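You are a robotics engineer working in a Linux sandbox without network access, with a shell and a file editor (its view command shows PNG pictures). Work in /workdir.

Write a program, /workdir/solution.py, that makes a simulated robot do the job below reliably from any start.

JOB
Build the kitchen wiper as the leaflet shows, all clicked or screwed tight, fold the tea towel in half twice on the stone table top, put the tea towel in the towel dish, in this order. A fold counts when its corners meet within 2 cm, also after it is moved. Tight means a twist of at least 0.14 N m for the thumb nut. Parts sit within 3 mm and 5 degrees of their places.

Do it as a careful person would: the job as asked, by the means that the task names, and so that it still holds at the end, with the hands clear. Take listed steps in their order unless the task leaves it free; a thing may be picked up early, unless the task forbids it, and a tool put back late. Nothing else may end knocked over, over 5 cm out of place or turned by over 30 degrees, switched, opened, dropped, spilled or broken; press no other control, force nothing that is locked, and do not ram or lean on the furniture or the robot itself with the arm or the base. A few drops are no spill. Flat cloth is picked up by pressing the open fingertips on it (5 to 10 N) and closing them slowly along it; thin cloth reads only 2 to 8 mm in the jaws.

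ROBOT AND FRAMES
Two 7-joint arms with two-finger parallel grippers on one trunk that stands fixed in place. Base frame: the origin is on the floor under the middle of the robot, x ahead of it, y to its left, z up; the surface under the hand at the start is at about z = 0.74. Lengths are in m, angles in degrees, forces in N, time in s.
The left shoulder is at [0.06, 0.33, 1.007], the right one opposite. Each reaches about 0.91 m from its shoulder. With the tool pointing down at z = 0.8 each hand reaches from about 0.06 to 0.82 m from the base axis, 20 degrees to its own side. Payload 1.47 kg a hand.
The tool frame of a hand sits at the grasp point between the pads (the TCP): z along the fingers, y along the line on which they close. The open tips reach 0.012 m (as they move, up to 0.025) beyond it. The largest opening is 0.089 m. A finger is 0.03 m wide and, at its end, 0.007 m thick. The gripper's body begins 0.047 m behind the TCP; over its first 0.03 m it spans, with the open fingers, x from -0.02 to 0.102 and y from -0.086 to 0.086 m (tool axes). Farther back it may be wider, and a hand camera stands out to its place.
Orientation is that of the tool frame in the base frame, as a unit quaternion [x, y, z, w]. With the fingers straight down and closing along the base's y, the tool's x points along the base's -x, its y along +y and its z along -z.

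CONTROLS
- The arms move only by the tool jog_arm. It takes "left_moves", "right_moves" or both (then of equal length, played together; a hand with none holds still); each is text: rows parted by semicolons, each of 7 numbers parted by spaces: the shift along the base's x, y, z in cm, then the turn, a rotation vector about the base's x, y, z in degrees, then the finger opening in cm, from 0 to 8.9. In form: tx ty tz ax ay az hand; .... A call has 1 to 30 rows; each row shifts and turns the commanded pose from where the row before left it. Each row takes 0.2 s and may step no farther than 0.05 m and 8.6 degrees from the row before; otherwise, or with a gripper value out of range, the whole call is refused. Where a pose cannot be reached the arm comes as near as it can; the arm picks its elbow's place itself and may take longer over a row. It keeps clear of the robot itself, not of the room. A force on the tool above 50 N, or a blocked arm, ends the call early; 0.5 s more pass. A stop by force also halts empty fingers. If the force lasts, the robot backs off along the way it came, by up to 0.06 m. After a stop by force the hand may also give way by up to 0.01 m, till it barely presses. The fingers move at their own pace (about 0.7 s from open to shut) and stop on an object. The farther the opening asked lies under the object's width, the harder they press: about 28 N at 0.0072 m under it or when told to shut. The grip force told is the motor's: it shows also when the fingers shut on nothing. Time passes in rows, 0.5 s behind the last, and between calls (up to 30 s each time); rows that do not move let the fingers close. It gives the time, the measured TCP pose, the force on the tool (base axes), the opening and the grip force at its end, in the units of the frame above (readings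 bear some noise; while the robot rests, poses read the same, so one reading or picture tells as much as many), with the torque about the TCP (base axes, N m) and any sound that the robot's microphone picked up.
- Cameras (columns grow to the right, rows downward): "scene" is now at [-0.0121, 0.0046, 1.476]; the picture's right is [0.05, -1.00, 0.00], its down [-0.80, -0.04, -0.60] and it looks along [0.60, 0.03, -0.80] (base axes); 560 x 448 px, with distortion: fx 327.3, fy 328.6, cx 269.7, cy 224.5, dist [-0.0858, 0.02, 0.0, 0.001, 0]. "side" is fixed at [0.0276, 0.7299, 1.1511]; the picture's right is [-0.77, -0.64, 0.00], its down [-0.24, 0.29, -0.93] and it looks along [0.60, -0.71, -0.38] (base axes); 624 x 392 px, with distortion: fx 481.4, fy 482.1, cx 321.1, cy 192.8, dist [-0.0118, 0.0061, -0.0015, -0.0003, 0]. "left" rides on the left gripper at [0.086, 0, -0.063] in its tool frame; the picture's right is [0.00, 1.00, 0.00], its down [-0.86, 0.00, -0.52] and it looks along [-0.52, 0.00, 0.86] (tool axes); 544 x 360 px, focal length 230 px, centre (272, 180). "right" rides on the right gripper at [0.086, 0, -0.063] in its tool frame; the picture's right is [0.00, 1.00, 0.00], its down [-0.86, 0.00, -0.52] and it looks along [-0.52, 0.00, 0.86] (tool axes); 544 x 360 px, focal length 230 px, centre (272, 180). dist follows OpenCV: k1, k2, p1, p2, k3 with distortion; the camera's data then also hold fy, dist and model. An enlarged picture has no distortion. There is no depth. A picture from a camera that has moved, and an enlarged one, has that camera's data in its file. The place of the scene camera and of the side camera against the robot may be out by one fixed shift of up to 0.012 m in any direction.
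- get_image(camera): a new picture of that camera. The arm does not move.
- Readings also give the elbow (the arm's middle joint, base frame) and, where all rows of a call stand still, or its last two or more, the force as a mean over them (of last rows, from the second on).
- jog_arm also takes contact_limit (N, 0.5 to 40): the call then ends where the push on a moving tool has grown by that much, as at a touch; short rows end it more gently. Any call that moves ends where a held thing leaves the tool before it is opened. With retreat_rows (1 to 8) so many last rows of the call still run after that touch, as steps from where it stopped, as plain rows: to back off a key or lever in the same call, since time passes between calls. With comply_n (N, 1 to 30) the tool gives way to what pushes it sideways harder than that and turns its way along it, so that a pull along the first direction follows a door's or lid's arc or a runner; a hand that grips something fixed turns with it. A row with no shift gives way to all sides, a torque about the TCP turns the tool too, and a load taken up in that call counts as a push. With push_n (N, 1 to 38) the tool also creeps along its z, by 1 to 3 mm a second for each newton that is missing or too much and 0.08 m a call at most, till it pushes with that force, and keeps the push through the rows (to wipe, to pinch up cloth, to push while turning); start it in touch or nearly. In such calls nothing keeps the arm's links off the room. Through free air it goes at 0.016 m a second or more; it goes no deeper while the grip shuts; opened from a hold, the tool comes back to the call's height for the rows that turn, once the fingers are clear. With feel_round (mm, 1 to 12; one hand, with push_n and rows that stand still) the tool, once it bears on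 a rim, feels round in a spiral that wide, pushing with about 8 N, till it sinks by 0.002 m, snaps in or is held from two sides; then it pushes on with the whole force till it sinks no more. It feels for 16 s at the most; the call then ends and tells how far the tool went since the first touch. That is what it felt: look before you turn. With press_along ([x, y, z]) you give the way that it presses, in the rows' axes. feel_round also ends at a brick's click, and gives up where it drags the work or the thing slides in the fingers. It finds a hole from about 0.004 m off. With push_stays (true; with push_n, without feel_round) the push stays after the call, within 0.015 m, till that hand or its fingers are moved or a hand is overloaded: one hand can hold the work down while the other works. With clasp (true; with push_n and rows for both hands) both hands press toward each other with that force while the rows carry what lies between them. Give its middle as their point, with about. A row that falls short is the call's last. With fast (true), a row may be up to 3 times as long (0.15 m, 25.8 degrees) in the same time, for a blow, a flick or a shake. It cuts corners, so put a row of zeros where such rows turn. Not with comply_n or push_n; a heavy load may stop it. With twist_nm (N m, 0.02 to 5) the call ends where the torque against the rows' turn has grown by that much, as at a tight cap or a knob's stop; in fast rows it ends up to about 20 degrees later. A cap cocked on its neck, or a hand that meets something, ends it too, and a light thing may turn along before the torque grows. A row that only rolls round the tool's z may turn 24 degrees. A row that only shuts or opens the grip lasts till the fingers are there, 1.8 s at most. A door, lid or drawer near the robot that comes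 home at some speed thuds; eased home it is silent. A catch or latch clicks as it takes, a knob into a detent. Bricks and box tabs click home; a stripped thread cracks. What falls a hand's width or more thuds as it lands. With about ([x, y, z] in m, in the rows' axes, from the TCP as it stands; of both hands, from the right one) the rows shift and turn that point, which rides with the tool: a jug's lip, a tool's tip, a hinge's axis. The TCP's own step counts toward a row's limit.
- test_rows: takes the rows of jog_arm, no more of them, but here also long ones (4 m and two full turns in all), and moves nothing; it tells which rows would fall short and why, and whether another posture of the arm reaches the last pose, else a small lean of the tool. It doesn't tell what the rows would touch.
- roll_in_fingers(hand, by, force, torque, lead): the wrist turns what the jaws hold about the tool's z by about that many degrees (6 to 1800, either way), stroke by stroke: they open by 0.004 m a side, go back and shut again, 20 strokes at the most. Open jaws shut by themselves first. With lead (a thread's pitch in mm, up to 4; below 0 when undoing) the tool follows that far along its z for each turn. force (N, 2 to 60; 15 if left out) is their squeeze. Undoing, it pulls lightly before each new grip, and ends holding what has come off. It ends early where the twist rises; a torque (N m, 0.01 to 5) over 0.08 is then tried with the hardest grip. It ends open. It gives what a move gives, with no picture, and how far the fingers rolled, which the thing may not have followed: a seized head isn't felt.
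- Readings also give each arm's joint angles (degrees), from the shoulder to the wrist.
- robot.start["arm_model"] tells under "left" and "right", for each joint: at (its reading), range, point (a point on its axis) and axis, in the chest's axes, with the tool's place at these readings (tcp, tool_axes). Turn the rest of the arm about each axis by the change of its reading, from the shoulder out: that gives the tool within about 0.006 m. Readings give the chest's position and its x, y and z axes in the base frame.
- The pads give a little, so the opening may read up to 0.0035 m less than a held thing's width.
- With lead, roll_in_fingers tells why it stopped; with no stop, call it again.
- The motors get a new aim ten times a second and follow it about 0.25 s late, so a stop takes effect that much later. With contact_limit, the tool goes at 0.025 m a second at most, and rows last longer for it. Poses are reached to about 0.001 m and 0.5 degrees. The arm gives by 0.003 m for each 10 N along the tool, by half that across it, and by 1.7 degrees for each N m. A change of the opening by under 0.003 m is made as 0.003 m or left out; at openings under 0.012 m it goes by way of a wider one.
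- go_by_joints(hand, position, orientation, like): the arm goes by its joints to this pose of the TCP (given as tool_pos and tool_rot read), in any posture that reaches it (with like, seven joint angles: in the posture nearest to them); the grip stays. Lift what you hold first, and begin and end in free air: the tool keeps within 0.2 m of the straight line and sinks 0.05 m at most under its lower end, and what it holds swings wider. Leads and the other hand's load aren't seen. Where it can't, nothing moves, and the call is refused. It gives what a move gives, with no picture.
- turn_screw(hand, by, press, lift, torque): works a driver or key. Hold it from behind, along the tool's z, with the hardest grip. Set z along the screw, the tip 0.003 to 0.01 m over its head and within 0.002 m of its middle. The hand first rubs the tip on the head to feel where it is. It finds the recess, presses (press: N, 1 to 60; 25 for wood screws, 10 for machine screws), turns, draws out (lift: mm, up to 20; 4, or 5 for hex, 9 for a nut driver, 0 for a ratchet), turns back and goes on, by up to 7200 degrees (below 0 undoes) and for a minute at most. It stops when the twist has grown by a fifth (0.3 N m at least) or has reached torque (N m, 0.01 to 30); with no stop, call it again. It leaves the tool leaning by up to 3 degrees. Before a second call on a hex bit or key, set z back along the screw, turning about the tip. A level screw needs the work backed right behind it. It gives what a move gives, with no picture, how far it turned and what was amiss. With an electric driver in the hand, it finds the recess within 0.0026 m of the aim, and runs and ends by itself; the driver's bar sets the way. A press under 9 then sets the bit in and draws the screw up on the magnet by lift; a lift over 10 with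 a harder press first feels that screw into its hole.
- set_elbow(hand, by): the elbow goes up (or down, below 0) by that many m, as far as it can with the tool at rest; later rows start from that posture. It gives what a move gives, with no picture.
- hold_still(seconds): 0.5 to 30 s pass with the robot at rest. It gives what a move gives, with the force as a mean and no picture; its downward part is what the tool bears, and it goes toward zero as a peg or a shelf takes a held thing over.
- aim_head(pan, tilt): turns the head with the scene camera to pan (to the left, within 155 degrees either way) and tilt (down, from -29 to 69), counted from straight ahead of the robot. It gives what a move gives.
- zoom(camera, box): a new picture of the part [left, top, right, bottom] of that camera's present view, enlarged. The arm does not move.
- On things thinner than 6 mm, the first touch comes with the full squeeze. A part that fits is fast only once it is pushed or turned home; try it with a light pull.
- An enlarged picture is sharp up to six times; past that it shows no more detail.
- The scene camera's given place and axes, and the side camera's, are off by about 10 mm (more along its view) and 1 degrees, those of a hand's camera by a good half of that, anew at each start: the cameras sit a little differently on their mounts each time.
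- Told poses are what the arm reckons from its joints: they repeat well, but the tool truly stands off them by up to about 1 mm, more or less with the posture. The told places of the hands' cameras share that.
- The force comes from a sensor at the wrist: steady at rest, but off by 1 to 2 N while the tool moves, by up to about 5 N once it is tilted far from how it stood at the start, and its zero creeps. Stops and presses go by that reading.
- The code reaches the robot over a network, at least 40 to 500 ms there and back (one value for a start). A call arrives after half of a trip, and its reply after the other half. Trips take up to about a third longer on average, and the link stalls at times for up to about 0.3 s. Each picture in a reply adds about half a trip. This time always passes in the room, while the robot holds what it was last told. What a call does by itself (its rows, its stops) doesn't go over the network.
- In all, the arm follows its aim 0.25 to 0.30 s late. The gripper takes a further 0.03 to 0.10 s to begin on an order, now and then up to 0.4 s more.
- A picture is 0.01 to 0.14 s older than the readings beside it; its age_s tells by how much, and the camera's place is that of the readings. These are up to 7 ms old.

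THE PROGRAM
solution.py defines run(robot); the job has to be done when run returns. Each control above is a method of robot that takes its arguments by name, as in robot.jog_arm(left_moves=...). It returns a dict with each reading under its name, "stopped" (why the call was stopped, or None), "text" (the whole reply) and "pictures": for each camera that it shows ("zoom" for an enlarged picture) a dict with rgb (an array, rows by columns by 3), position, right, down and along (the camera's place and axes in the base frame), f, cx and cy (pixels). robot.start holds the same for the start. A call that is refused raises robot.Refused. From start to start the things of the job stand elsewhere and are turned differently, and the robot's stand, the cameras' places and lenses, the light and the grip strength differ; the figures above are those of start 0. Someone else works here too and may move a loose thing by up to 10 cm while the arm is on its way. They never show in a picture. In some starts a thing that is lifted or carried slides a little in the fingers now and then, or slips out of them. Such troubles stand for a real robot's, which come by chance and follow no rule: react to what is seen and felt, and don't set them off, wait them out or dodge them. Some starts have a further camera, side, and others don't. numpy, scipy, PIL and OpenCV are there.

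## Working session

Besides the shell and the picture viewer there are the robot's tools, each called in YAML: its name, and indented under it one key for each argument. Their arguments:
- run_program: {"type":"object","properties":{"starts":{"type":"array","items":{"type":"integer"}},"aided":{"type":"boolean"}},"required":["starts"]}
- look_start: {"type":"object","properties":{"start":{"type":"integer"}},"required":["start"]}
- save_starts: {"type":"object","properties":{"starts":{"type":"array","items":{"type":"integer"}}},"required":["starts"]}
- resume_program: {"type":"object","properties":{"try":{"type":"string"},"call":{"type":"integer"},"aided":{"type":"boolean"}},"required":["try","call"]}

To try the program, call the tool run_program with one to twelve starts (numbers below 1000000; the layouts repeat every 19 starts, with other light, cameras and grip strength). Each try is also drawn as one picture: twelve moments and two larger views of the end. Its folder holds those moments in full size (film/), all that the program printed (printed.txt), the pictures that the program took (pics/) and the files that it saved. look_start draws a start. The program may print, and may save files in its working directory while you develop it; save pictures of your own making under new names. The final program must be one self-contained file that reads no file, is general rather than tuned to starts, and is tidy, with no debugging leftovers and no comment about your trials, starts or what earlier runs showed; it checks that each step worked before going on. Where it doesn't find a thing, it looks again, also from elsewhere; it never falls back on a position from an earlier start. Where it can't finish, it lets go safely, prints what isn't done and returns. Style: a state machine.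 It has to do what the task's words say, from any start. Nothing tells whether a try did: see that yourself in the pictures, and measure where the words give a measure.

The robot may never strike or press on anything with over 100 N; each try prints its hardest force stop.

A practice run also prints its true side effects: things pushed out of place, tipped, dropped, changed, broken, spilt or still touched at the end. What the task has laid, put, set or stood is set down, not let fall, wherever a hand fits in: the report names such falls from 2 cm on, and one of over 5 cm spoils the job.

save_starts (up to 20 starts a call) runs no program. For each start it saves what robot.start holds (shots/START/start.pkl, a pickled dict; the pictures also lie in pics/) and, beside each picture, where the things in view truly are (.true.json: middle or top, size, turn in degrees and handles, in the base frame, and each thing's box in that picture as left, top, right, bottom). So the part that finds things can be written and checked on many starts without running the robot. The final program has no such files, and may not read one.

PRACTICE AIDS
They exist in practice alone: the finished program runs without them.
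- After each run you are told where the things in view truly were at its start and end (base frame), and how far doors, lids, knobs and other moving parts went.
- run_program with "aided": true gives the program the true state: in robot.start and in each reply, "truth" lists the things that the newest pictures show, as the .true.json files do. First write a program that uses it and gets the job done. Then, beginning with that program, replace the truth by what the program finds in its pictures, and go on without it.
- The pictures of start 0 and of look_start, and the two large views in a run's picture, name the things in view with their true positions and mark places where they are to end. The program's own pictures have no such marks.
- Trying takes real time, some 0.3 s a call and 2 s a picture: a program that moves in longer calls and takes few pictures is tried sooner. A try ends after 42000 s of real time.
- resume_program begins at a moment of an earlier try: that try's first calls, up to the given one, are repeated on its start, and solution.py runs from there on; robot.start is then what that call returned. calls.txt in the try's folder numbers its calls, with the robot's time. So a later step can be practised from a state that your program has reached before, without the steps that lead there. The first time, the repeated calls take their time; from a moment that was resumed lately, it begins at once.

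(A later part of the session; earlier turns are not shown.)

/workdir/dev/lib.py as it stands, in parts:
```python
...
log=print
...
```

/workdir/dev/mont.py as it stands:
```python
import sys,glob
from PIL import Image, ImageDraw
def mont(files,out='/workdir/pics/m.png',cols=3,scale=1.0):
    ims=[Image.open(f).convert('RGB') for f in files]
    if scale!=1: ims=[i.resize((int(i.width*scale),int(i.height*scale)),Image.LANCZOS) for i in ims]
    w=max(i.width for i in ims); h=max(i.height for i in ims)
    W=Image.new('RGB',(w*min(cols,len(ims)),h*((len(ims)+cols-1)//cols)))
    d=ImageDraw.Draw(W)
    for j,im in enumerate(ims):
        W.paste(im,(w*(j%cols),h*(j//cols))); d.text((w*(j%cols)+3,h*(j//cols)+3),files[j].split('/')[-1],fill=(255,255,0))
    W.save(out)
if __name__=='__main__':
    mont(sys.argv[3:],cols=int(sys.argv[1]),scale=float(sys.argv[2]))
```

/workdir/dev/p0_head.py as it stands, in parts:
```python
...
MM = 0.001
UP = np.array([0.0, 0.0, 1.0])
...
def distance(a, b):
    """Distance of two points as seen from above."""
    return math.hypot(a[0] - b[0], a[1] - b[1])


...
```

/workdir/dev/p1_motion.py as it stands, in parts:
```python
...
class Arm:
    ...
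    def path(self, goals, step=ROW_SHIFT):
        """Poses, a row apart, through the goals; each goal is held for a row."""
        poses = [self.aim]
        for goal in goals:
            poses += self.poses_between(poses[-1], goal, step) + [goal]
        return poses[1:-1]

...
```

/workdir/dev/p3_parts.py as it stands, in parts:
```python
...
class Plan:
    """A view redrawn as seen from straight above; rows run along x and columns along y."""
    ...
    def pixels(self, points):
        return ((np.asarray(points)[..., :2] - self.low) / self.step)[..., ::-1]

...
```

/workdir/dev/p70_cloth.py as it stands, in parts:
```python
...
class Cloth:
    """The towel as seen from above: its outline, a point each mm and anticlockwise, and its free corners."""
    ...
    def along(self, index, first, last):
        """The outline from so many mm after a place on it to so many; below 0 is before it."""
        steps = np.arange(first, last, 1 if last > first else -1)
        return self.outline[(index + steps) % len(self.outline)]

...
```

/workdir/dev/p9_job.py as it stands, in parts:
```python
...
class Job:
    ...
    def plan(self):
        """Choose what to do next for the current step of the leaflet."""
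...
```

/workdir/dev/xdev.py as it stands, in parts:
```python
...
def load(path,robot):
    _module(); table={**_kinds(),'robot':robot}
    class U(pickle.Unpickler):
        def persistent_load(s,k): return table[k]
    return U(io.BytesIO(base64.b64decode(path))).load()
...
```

View /workdir/pics/m1.png

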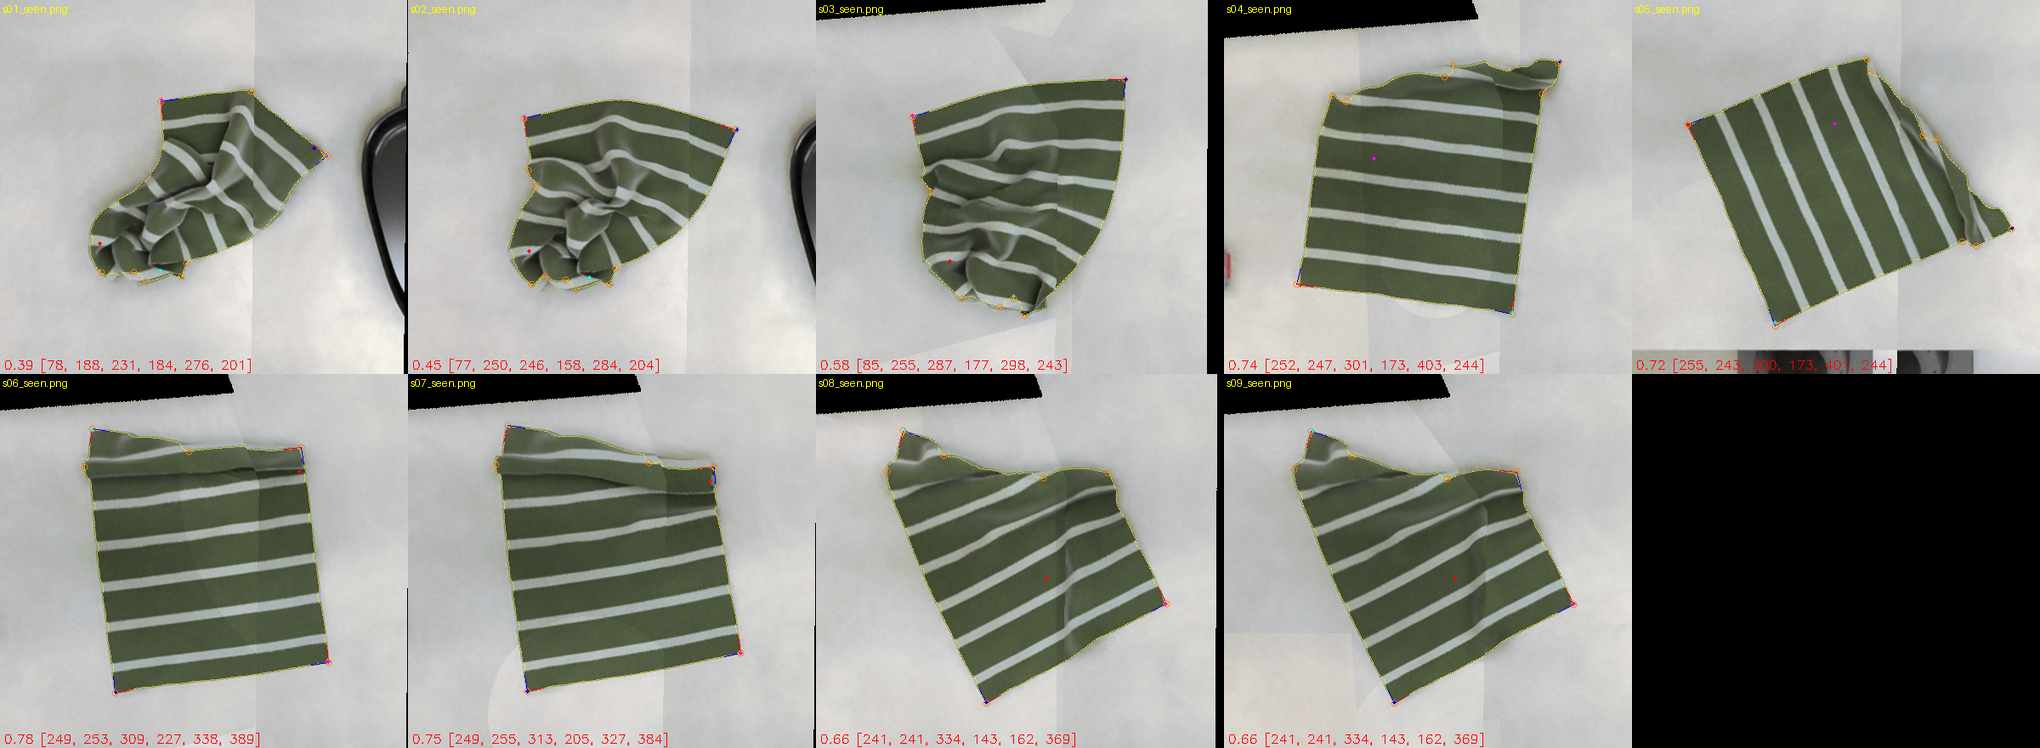

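View /workdir/pics/m2.png

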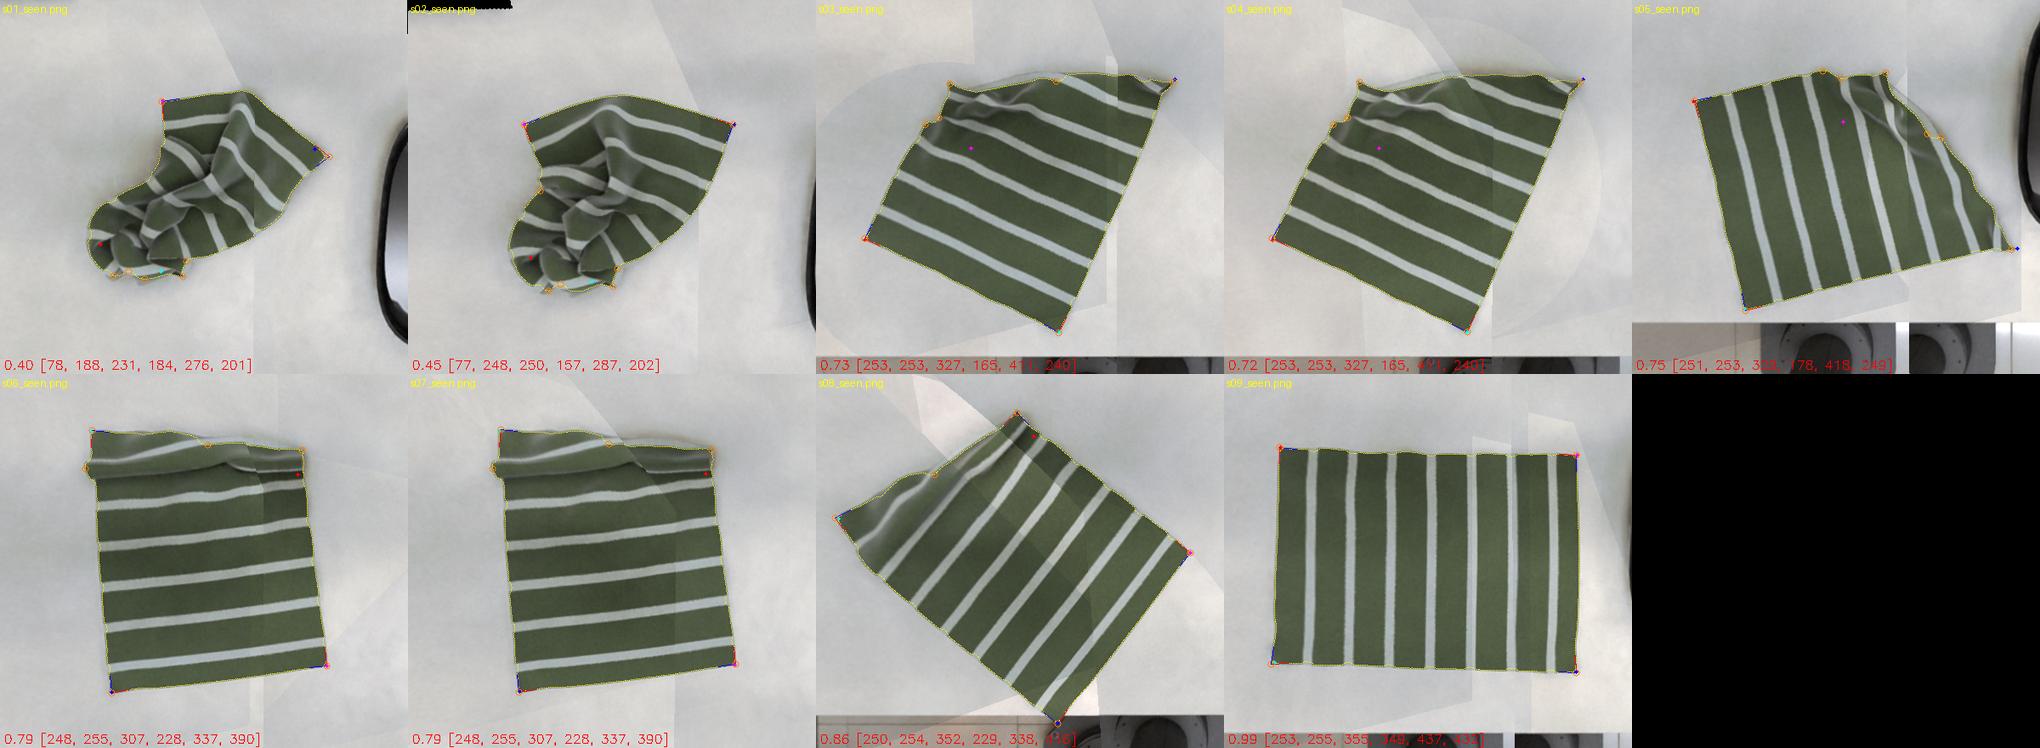

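```bash
cd /workdir/dev; cat after.py; python3 after.py 066; python3 -c "
import cv2; print(cv2.imread('../pics/m.png').shape)"
```

```text
# after.py run : the held edge after each spread
import sys,glob,re,numpy as np,cv2
ims=[]
for d in sorted(glob.glob(f'/workdir/runs/{sys.argv[1]}_start*'),key=lambda d:int(d.split('start')[1])):
    n=0; flag=None; st=''; g=[]
    for l in open(d+'/log.txt'):
        if l.startswith('STATE'): st=l.split()[1]
        m=re.search(r' g ([0-9.]+) ',l)
        if m: g=(g+[m.group(1)])[-2:]
        if l.startswith('  span') and st=='spread_towel': flag=l.split()[1:3]+g
        if l.startswith('RESULT seen'):
            n+=1
            if flag:
                f=sorted(glob.glob(d+'/s*_plan.npz'))[n-1]; z=np.load(f); r,c=np.nonzero(z['mask']); top=r.max(); mid=int(c.mean())
                im=np.pad(z['raw'],((200,200),(200,200),(0,0)))[top+200-85:top+200+10,mid:mid+400][::-1,::-1]
                im=cv2.resize(np.clip(im*2.0,0,255).astype(np.uint8),None,fx=1.55,fy=1.55); cv2.putText(im,'%s:%d %s'%(d.split('start')[1],n,' '.join('%.1f'%(1000*float(v)) for v in flag)),(2,142),0,0.5,(255,0,0),1); ims.append(im); flag=None
ims+=[ims[0]*0]*(-len(ims)%3)
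cv2.imwrite('/workdir/pics/m.png',np.vstack([np.hstack(ims[i:i+3]) for i in range(0,len(ims),3)])[...,::-1])
(1176, 1860, 3)
```

View /workdir/pics/m.png

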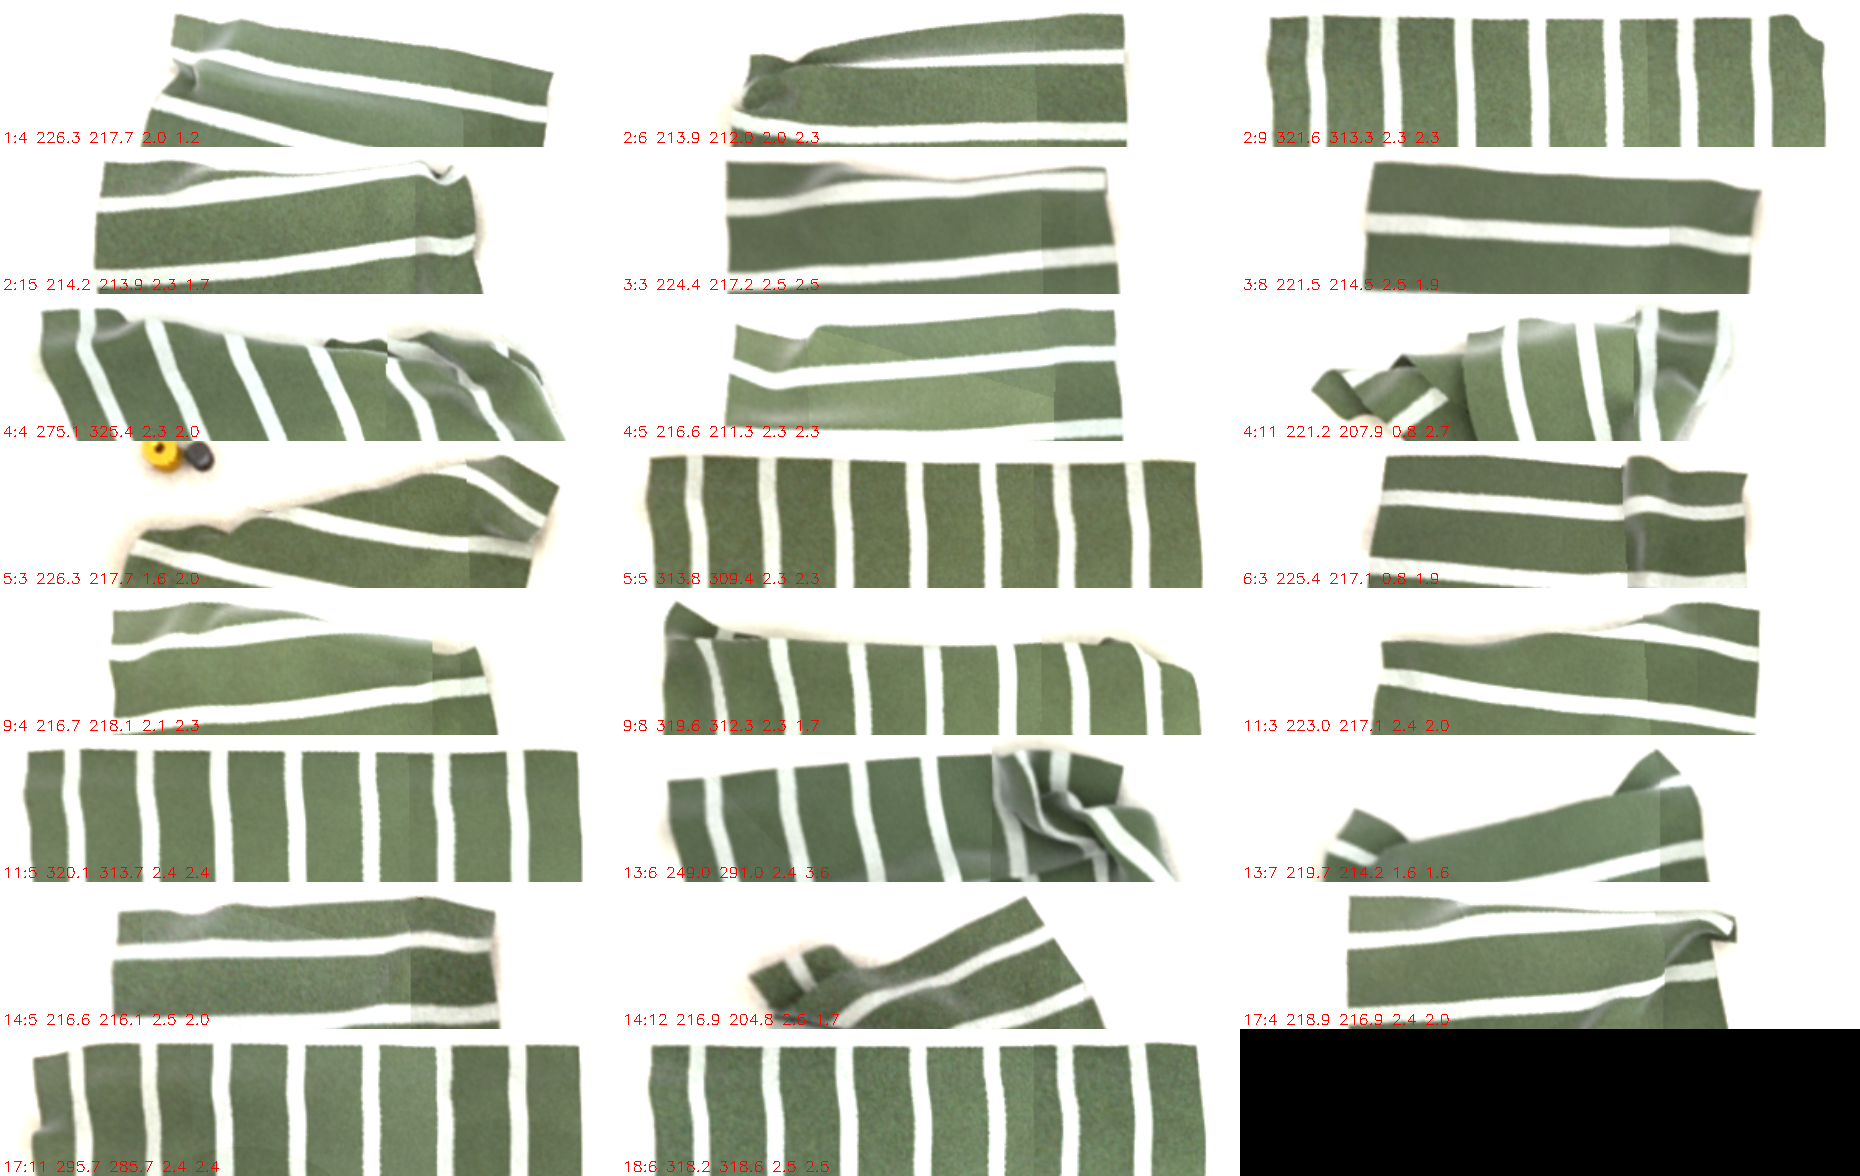

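```bash
cd /workdir/dev; cat lib.py; cat t_sp.py; cat t_fake.py; cat t_tow.py
```

```text
import glob,os,pickle,json,sys
_d=os.path.dirname(os.path.abspath(__file__))
for _f in sorted(glob.glob(_d+'/p[0-9]*.py')):
    exec(compile(open(_f).read(),_f,'exec'))
np.set_printoptions(precision=4,suppress=True,linewidth=170)
from PIL import Image
def overlay(view,items,scale=2):
    im=cv2.resize(np.clip(view.colour*140,0,255).astype(np.uint8),None,fx=scale,fy=scale,interpolation=cv2.INTER_CUBIC)
    for shape,frame,*bl in items:
        for p in view.outline(shape,frame,*bl)[3]:
            cv2.circle(im,tuple(np.round(((p+0.5)*scale-0.5)*8).astype(int).tolist()),6,(0,255,0),-1,cv2.LINE_AA,3)
    return im
def sheet(ims,cols=3,out='/workdir/pics/m.png',scale=1):
    if scale!=1: ims=[cv2.resize(i,None,fx=scale,fy=scale,interpolation=cv2.INTER_AREA) for i in ims]
    h=max(i.shape[0] for i in ims); w=max(i.shape[1] for i in ims)
    W=np.zeros((h*((len(ims)+cols-1)//cols),w*min(cols,len(ims)),3),np.uint8)
    for j,i in enumerate(ims): W[h*(j//cols):h*(j//cols)+i.shape[0],w*(j%cols):w*(j%cols)+i.shape[1]]=i
    Image.fromarray(W).save(out)
def load_pic(path):
    p=json.load(open(path[:-4]+'.json')); p['rgb']=np.array(Image.open(path).convert('RGB')); return p
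def true_things(s):
    th={}
    for f in sorted(glob.glob(f'/workdir/shots/{s%19}/pics/*.true.json')):
        for t in json.load(open(f))['things']: th[(t['name'],tuple(t.get('centre',t.get('top'))))]=t
    return list(th.values())
def true_frame(t):
    f=Frame.level(at_height(t['centre'],0.74),t['yaw'])
    o={'rubber strip':4,'wiper handle':-93.75}.get(t['name'],0)
    return Frame(f.world([0,o*MM,0]),f.axes)
log=print
def load_ck(path):
    table={'dish':DISH,**{'k%d'%i:k for i,k in enumerate(KINDS)},**{'w%d'%i:k for i,k in enumerate(WORK_KINDS) if i},**{'s%d'%i:k for i,k in enumerate(SEATS)},'robot':None}
    class U(pickle.Unpickler):
        def persistent_load(s,k): return table[k]
        def find_class(s,m,n): return globals()[n] if n in globals() and not m.startswith(('numpy','scipy','builtins','copyreg')) else super().find_class(m,n)
    return U(open('/workdir/runs/'+path,'rb')).load()
def draw(*a): pass
COUNT=[0]
def shot(*a): pass
def seen(*a): pass
def gaps(*a): pass
# offline: rebuild Cloth from the old seen pictures and run the decisions
exec(open('/workdir/dev/lib.py').read().replace("os.path.dirname(os.path.abspath(__file__))","'/workdir/dev'"))
import time
def cloth_from_png(path,middle):
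    im=np.array(Image.open(path).convert('RGB'))[::-1,::-1].copy(); f=im.astype(int)
    bad=((f.max(2)==255)&(f.min(2)==0))|((f[...,0]>f[...,1]+60)); im=cv2.inpaint(im,bad.astype(np.uint8),2,cv2.INPAINT_TELEA)
    pl=Plan.__new__(Plan); pl.step=MM; pl.z=CLOTH_Z; pl.low=np.array(middle)-[0.2,0.22]; pl.raw=im.astype(np.float32)/200; pl.seen=im.max(2)>0; pl.colour=pl.raw/pl.bare_top()
    return pl
def middles(run):
    return [[float(v) for v in re.search(r'\[(.*?)\]',l).group(1).split()] for l in open(f'/workdir/runs/{run}/log.txt') if l.startswith('RESULT seen')]
class Done(Exception): pass
def dry(job):
    F=job.folder=Folder(job.hands); G=F.fingers; G.obstacles=job.bench.obstacles(towel=False)
    def take(h): print('   TAKE',[(p.arm.side,p.tip[:2].round(3),p.pitch) for p in h.pinches],'span %.3f drop %.3f'%(h.span,h.drop)); raise Done
    sl=G.slide
    def slide(*s,**k):
        try: return sl(*s,**k)
        except Done: print('   SLIDE',[(a[:2].round(3),(b-a)[:2].round(3),t) for a,b,*t in s]); raise
    def hover(*a,**k): raise Done
    G.take,G.slide,G.hover=take,slide,hover; F.tugs=int(os.environ.get("TUGS",0))
    return F
def decide(job):
    t=time.time(); st=State.SMOOTH_TOWEL if job.folder.cloth.lies_open>0.8 else State.SPREAD_TOWEL
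    try:
        while st is not State.LOOK_AT_TOWEL: st=getattr(job,st.name.lower())()
    except Done: pass
    print('   ',st.name,'%.1fs'%(time.time()-t))
CK={0:532,1:543,2:479,3:485,4:504,7:561,8:490,13:483,14:495,15:487,17:513,18:480}
if __name__=='__main__':
  for a in sys.argv[1:]:
    s,n=map(int,a.split(':')); job=load_ck(f'063_start{s}/ck{CK[s]:04d}.pkl'); F=dry(job)
    pl=cloth_from_png(f'/workdir/runs/063_start{s}/s{n:02d}_seen.png',middles(f'063_start{s}')[n-1])
    dark=pl.under(job.bench.dish.frame.world(1.3*DISH_SOLID)); dark[:max(0,round((job.bench.front-pl.low[0])/MM))]=True
    F.fingers.cloth=Cloth(pl,max(blobs(towel_mask(pl,dark)&pl.seen,5000),key=np.sum)); print(a,'%.2f'%F.cloth.lies_open); decide(job)
# offline: a fake robot that only integrates rows, to catch python errors
exec(open('/workdir/dev/t_tow.py').read().split("if __name__=='__main__':\n    log")[0])
class Fake:
    Refused=KeyError
    def __init__(s,b): s.b=b; s.n=0; s.fail=0
    def go_by_joints(s,hand,position,orientation,like): return {hand+'_tool_pos':position,hand+'_tool_rot':orientation,'text':'','stopped':None}
    def jog_arm(s,**k):
        r={'text':'','stopped':None}; s.n+=1
        for a in s.b.arms:
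            if a.side+'_moves' not in k: continue
            p=a.pose; rows=np.array([[float(v) for v in x.split()] for x in k[a.side+'_moves'].split(';')]); assert len(rows)<=30
            for w in rows:
                assert np.linalg.norm(w[:3])<=5 and np.linalg.norm(w[3:6])<=8.6 and 0<=w[6]<=8.9,w
                p=Frame(p.pos+w[:3]/100,turn_by(w[3:6])@p.axes)
            z=tip_of(p,w[6]/100)[2]
            if z<0.7415: p=p.raised(0.7415-z); r['stopped']='touch' if 'contact_limit' in k else None
            width=max(w[6]/100,0.004) if w[6]>0 or a.width>0 else 0
            if w[6]==0 and a.width>0.01 and s.fail: s.fail-=1; width=0
            r.update({a.side+'_tool_pos':p.pos,a.side+'_tool_rot':Rotation.from_matrix(p.axes).as_quat(),a.side+'_grip_width':width,a.side+'_finger_force':25*(w[6]==0)})
        return r
ClothHands.hover=lambda self,arm,pose,opening,alone:self.hands.go(arm,pose.raised(CLOTH_HOVER),opening,alone)
job=bench_job(0); R=job.body.robot=Fake(job.body); F=job.folder=Folder(job.hands); G=F.fingers; G.obstacles=job.bench.obstacles(towel=False)
fr=Frame.level([0.52,0,CLOTH_Z],80); G.cloth=flat(fr,0.34,(1,1))
R.fail=1; print(F.can_be_smoothed()); job.smooth_towel(); print(F.can_be_smoothed()); R.fail=1; job.spread_towel(); F.shake_out(); G.cloth=flat(fr,0.34); job.tow_towel(); job.fold_lengthwise()
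R.fail=2
try: job.fold_lengthwise()
except Setback as e: print(e); job.empty_hands()
job.fold_crosswise(); job.stow_towel(); print(R.n)
# offline: rigid flat towel, follow the tows/lays as planned
exec(open('/workdir/dev/t_sp.py').read().split("if __name__")[0])
def flat(frame,front,cut=None):
    pl=Plan.__new__(Plan); pl.step=MM; pl.z=CLOTH_Z; pl.low=frame.pos[:2]-0.3
    pl.seen=np.ones((600,600),bool); P=pl.points(pl.seen); L=frame.local(P).reshape(600,600,3)
    m=(abs(L[...,0])<0.178)&(abs(L[...,1])<0.1265)&(P[:,0].reshape(600,600)>front-0.004)
    if cut: m&=(cut[0]*L[...,0]+cut[1]*L[...,1]<0.178+0.1265-0.06)
    im=np.ones((600,600,3),np.float32); im[m]=(0.33,0.43,0.28); im[m&(abs((L[...,0]+0.024)%0.048-0.024)<0.005)&(abs(L[...,0])<0.16)]=0.9
    pl.raw=pl.colour=im; return Cloth(pl,m)
def play(job,frame,cut=None,quiet=True):
    F=dry(job); G=F.fingers; out=[]; last={}
    sl=ClothHands.slide
    def slide(*s,**k):
        try: return sl(G,*s,**k)
        except Done: last['s']=s; return True
    def take(h): raise Done
    G.slide,G.take=slide,take
    bl=F.best_lay
    def best_lay(*a): last['l']=bl(*a); return last['l']
    F.best_lay=best_lay
    for i in range(10):
        G.cloth=flat(frame,job.bench.front,cut); last.clear(); st=State.SPREAD_TOWEL if cut else State.SMOOTH_TOWEL
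        try:
            while st is not State.LOOK_AT_TOWEL: st=getattr(job,st.name.lower())()
        except Done: pass
        if 's' in last:
            s=last['s']
            if len(s[0])<3: out.append('stroke'); break
            a,b,t=s[0]; frame=Frame.level(Frame.level(b,t).world(frame.pos-a),frame.yaw+t); out.append('tow%.0f/%.0f'%(100*distance(a,b),t))
        else:
            l=last['l']
            if st is State.FOLD_LENGTHWISE: out.append('FOLD%.0f@%.2f,%.2f'%(wrap(l.course),*l.end[:2])); break
            if not l.unrolls: out.append('shake'); break
            short=l.hold.drop>0.26; D=0.356 if short else 0.253
            bad=frame.world([cut[0]*0.178,cut[1]*0.1265,0]); ok=min(distance(p.tip,bad) for p in l.hold.pinches)>0.15
            frame=Frame.level(l.end+(D/2-l.hold.drop+0.02)*heading(l.course),l.course+90*(not short)); cut=None
            out.append('%s%s%.0f(%.0f)@%.2f,%.2f'%('' if ok else 'BAD','S' if short else 'L',wrap(l.course),l.line-l.hold.line,*l.end[:2]))
    return ' '.join(out)
def bench_job(s):
    if s==6:
        job=bench_job(3); b=job.bench; d=np.array([-0.05,0,0]); b.front-=0.05
        for p in [b.dish,*b.things]: p.frame=p.frame.shifted(d) if not hasattr(p,'_m') else p.frame; p._m=1
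        b.leaflet.foot=b.leaflet.foot.shifted(d); return job
    return load_ck(f'063_start{s}/ck{CK[s]:04d}.pkl')
def one(a):
    s,yaw,cut=a; job=bench_job(s); t=time.time(); f=job.bench.front
    r=play(job,Frame.level([f+(0.15 if yaw==90 else 0.2),-0.03,CLOTH_Z],yaw),cut)
    return '%2d f%.2f yaw%3d %s: %s  %.0fs'%(s,f,yaw,cut,r,time.time()-t)
if __name__=='__main__':
    log=lambda *a:None
    import multiprocessing as mp
    with mp.Pool(os.cpu_count()) as p:
        for r in p.imap(one,[(int(s),yaw,cut) for s in sys.argv[1:] for yaw,cut in ((0,(1,-1)),(0,(-1,1)),(90,(1,-1)),(90,(1,1)),(90,(-1,1)))]): print(r,flush=True)
```

```bash
cd /workdir/dev; cat >> lib.py <<'EOF'
def load_cloth(path,remask=False):
    z=np.load(path); pl=Plan.__new__(Plan); pl.step=MM; pl.z=float(z['z']); pl.low=z['low']; pl.raw=z['raw'].astype(np.float32)/160; pl.colour=z['colour'].astype(np.float32)/160; pl.seen=z['seen']
    c=Cloth(pl,z['mask']); c.true=z['true']; return c
EOF
cat > /tmp/mesh.py <<'EOF'
exec(open('/workdir/dev/lib.py').read().replace("os.path.dirname(os.path.abspath(__file__))","'/workdir/dev'"))
acc={1:[],-1:[]}
for f in sorted(glob.glob('/workdir/runs/06[67]_start*/s*_plan.npz')):
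    c=load_cloth(f)
    if c.true.ndim<2: continue
    g=c.plan.raw[...,2]
    for k in c.corners:
        if k.merit<0.6 or np.hypot(*(c.true-k.pos)[:,:2].T).min()>0.005: continue
        for w in (1,-1):
            o=ndimage.gaussian_filter1d(c.along(k.index,4*w*k.way,124*w*k.way),3,0,mode='nearest')[6:-6]
            t=np.gradient(o,axis=0); t/=np.linalg.norm(t,axis=1)[:,None]; n=np.cross(UP,t)
            off=np.arange(-4,4.01,0.25); P=o[:,None]+off[:,None]*MM*n[:,None]; px=c.plan.pixels(P)
            v=ndimage.map_coordinates(g,[px[...,1],px[...,0]],order=1); d=np.abs(np.diff(v,axis=1))**2
            e=(d*(off[1:]-0.125)).sum(1)/d.sum(1); q=o+e[:,None]*MM*n
            ok=np.ptp(v,axis=1)>0.75*np.median(np.ptp(v,axis=1))
            s=np.r_[0,np.cumsum(np.linalg.norm(np.diff(o,axis=0),axis=1))]/MM+distance(o[0],k.pos)/MM
            d1=ndimage.gaussian_filter1d(q,2.5,0,order=1); a=np.unwrap(np.arctan2(d1[:,1],d1[:,0])); cur=abs(np.gradient(a)); cur[~ndimage.minimum_filter1d(ok,7)]=np.nan; cur[:5]=np.nan; cur[-5:]=np.nan
            if np.nanmax(cur)<0.1: acc[w].append(np.interp(np.arange(10,110,2),s,cur))
for w in acc:
    print('short' if w==1 else 'long',len(acc[w])); m=np.nanmean(acc[w],axis=0)
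    print(' '.join('%d:%.0f'%(s,1e4*v) for s,v in zip(range(10,110,2),m)))
EOF
time python3 /tmp/mesh.py 2>&1 | tail -5
```

```text
  print('short' if w==1 else 'long',len(acc[w])); m=np.nanmean(acc[w],axis=0)
short 282
10:nan 12:nan 14:34 16:73 18:67 20:59 22:60 24:66 26:72 28:78 30:79 32:79 34:80 36:75 38:67 40:63 42:64 44:67 46:70 48:75 50:69 52:69 54:64 56:62 58:65 60:66 62:69 64:71 66:68 68:63 70:56 72:58 74:61 76:60 78:58 80:56 82:54 84:51 86:53 88:59 90:62 92:69 94:69 96:70 98:71 100:70 102:68 104:60 106:65 108:69
long 205
10:nan 12:nan 14:87 16:89 18:124 20:145 22:79 24:66 26:77 28:186 30:395 32:369 34:320 36:277 38:306 40:219 42:119 44:95 46:103 48:133 50:182 52:115 54:69 56:65 58:65 60:64 62:80 64:90 66:128 68:155 70:119 72:74 74:85 76:125 78:173 80:194 82:119 84:183 86:319 88:238 90:128 92:97 94:120 96:140 98:156 100:112 102:73 104:70 106:70 108:71
real	0m8.944s
user	0m8.673s
sys	0m0.392s
```

```bash
cd /workdir/dev; cat > hauls.py <<'EOF'
# hauls.py run... : per spread haul and hand: lean, widths, and how the held corner came out
exec(open('/workdir/dev/lib.py').read().replace("os.path.dirname(os.path.abspath(__file__))","'/workdir/dev'"))
for run in sys.argv[1:]:
  for d in sorted(glob.glob(f'/workdir/runs/{run}_start*'),key=lambda d:int(d.split('start')[1])):
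    n=0; st=''; rec={}; span=None; plans=sorted(glob.glob(d+'/s*_plan.npz'))
    for l in open(d+'/log.txt'):
        if l.startswith('STATE'):
            st=l.split()[1]
            if st=='spread_towel': rec={}; span=None
        m=re.match(r'\d+ t\S+ jog_ (\w) (\d+) (\{.*\})? ?\[(.*?)\] y(\S+) l(\S+) .* g (\S+) (\S+) J',l)
        if m and st=='spread_towel':
            s,rows,o,pos,y,lean,g,f=m.groups()
            if o and 'push_n' in o and int(rows)>6 and float(f)>2 and float(g)<0.012 and ("8" in o or "10" in o): rec[s]=[np.array(pos.split(),float),float(lean),[]]
            if s in rec and float(g)<0.012 and (not rec[s][2] or rec[s][2][-1]!=round(float(g)*1e4)): rec[s][2].append(round(float(g)*1e4))
        if l.startswith('  span') and st=='spread_towel': span=[round(1000*float(v)) for v in l.split()[1:3]]
        if l.startswith('RESULT seen'):
            n+=1
            if span:
                a,b=load_cloth(plans[n-2]),load_cloth(plans[n-1]); out=[]
                if a.true.ndim==2 and b.true.ndim==2:
                  for s,(pos,lean,w) in sorted(rec.items()):
                    i=np.argmin(np.hypot(*(a.true-pos)[:,:2].T)); real=lambda c:min([distance(k.pos,c.true[i]) for k in c.bends])*1000
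                    out.append('%s c%d lean%2.0f %-18s %3.0f->%3.0f'%(s,i,lean,'/'.join(map(str,w[:1]+w[-3:])),real(a),real(b)))
                print('%s:%2s:%-2d'%(run,d.split('start')[1],n),span,'%.2f->%.2f'%(a.lies_open,b.lies_open),' | '.join(out)); span=None
EOF
python3 hauls.py 066 067
```

```text
066: 1:4  [226, 218] 0.64->0.95 
066: 2:6  [214, 212] 0.60->0.95 
066: 2:9  [322, 313] 0.98->0.99 
066: 2:15 [214, 214] 0.95->0.91 
066: 3:3  [224, 217] 0.40->0.94 
066: 3:8  [222, 214] 0.90->0.99 l c1 lean 0 25/25                1->  1 | r c0 lean 0 56/56/19             2->  1
066: 4:4  [275, 325] 0.57->0.64 
066: 4:5  [217, 211] 0.64->0.98 
066: 4:11 [221, 208] 0.32->0.33 
066: 5:3  [226, 218] 0.49->0.82 
066: 5:5  [314, 309] 0.83->0.98 l c2 lean 7 23/23                2->  1 | r c1 lean 0 23/23                2->  2
066: 6:3  [225, 217] 0.45->0.95 l c3 lean 2 19/19/11/8           1->  2 | r c2 lean 0 24/24/19             2->  5
066: 9:4  [217, 218] 0.50->0.91 
066: 9:8  [320, 312] 0.95->0.85 
066:11:3  [223, 217] 0.42->0.89 
066:11:5  [320, 314] 0.88->0.99 
066:13:6  [249, 291] 0.61->0.77 
066:13:7  [220, 214] 0.77->0.90 
066:14:5  [217, 216] 0.48->0.97 
066:14:12 [217, 205] 0.29->0.78 
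066:17:4  [219, 217] 0.52->0.91 
066:17:11 [296, 286] 0.93->0.99 
066:18:6  [318, 319] 0.90->0.99 l c2 lean 0 25/25                1->  2 | r c1 lean 0 25/25                1->  1
067: 6:3  [225, 217] 0.45->0.62 l c3 lean 1 19/19                1-> 69 | r c2 lean 0 49/49/19             3->  2
067: 6:9  [314, 307] 0.71->0.98 l c2 lean 1 24/24                2->  3 | r c1 lean 0 24/24                3->  2
067: 9:4  [229, 219] 0.58->0.74 l c3 lean 0 61/61/27             1-> 74 | r c2 lean 0 23/23                1->  3
067: 9:6  [227, 217] 0.72->0.78 l c1 lean 0 23/23                4->  2 | r c0 lean 1 36/36/23             0-> 28
067: 9:8  [223, 215] 0.75->0.66 l c1 lean 7 27/27                2->  2 | r c0 lean 2 57/57/23            18->118
067:11:3  [210, 203] 0.43->0.84 l c3 lean 0 24/24                2->  1 | r c2 lean 0 24/24/28/24          2->  2
067:12:3  [198, 209] 0.39->0.87 l c3 lean 0 16/16                1->  4 | r c2 lean 0 20/20/16             2->  2
067:16:3  [226, 217] 0.46->0.78 l c3 lean 1 60/60/39/36          2->  4 | r c2 lean 0 21/21                1->  3
067:16:4  [315, 297] 0.78->0.97 l c2 lean14 24/24                3->  3 | r c1 lean 0 24/24                2->  1
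067:20:5  [227, 218] 0.62->0.88 l c3 lean 0 45/45/20             1->  4 | r c2 lean 1 20/20                0->  3
067:21:5  [222, 217] 0.57->0.80 l c3 lean 0 24/24                1->  1 | r c2 lean 0 24/24                4->  1
067:23:16 [276, 268] 0.40->0.33 l c0 lean 1 44/44/40/32         14-> 26 | r c2 lean 0 20/20                7->  5
067:32:3  [228, 237] 0.40->0.64 l c3 lean 0 66/43/35/31         57-> 42 | r c2 lean 0 23/23                2->  2
067:32:5  [325, 319] 0.76->0.99 l c2 lean 0 23/23                3->  3 | r c1 lean 0 23/23                2->  3
067:33:3  [227, 218] 0.45->0.73 l c3 lean 8 23/23                0-> 52 | r c2 lean 0 16/16/12/0           2->  4
067:33:6  [224, 215] 0.75->0.79 l c1 lean 1 40/40/23             2->  2 | r c0 lean 1 40/40/23             2-> 29
```

```bash
cd /workdir/dev; python3 mont.py 6 0.72 ../runs/067_start23/s[0-9]*seen.png ../runs/067_start32/s0[1-4]*seen.png ../runs/066_start18/s0[1-4]*seen.png; for s in 23 32; do awk '/STATE (find_dish|look_at_towel)/{f=1} f' ../runs/067_start$s/log.txt | grep -e '^  edges' -e '^  lay' -e '^  tow' -e '^  tug' -e SETBACK -e '^  span' | cut -c1-130 | head -14; echo; done
```

```text
  edges [(1.21, True, 0.249), (0.61, False, 0.207)]
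  tow [ 0.6467 -0.0414  0.741 ] [0.6085 0.1345 0.741 ] 0.0 0.028
  edges [(1.12, False, 0.348), (0.87, True, 0.162)]
  tow [0.6227 0.106  0.741 ] [0.5232 0.2182 0.741 ] 24.027279872249206 0.314
  edges [(1.21, False, 0.358), (0.88, True, 0.163)]
  tow [0.6077 0.1889 0.741 ] [0.6128 0.2184 0.741 ] 4.262485213710999 0.289
  edges [(1.17, False, 0.367), (0.87, True, 0.163)]
  tow [0.5789 0.2092 0.741 ] [0.5872 0.2381 0.741 ] 0.0 0.286
  edges [(1.22, False, 0.357), (0.87, True, 0.16), (0.31, False, 0.287)]
  lay [ 0.525 -0.18   0.747] -90 -29 tried 0
  edges [(0.28, False, 0.311)]
  tug [ 0.5339 -0.1732  0.741 ] [ 0.5452 -0.2524  0.741 ]
  edges [(0.81, True, 0.242)]
SETBACK the towel seems to have been moved

  edges [(0.86, True, 0.205), (0.5, False, 0.191)]
  tug [ 0.72   -0.1401  0.741 ] [ 0.6637 -0.0834  0.741 ]
  edges [(1.23, True, 0.277), (0.68, False, 0.198)]
  lay [0.63  0.03  0.747] 15 -6 tried 18
  span 0.2277 0.2373
  edges [(1.97, False, 0.331), (1.27, True, 0.26), (0.93, True, 0.204)]
  tug [ 0.7499 -0.056   0.741 ] [ 0.8299 -0.0546  0.741 ]
  tow [0.6814 0.0968 0.741 ] [0.5773 0.2791 0.741 ] 53.01948323231932 0.217
  edges [(2.05, False, 0.359), (1.46, True, 0.199)]
  lay [ 0.615 -0.     0.747] 0 53 tried 0
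  span 0.3248 0.3191
  lay [ 0.48  -0.     0.747] -180 0 tried 0
  span 0.3153 0.31
```

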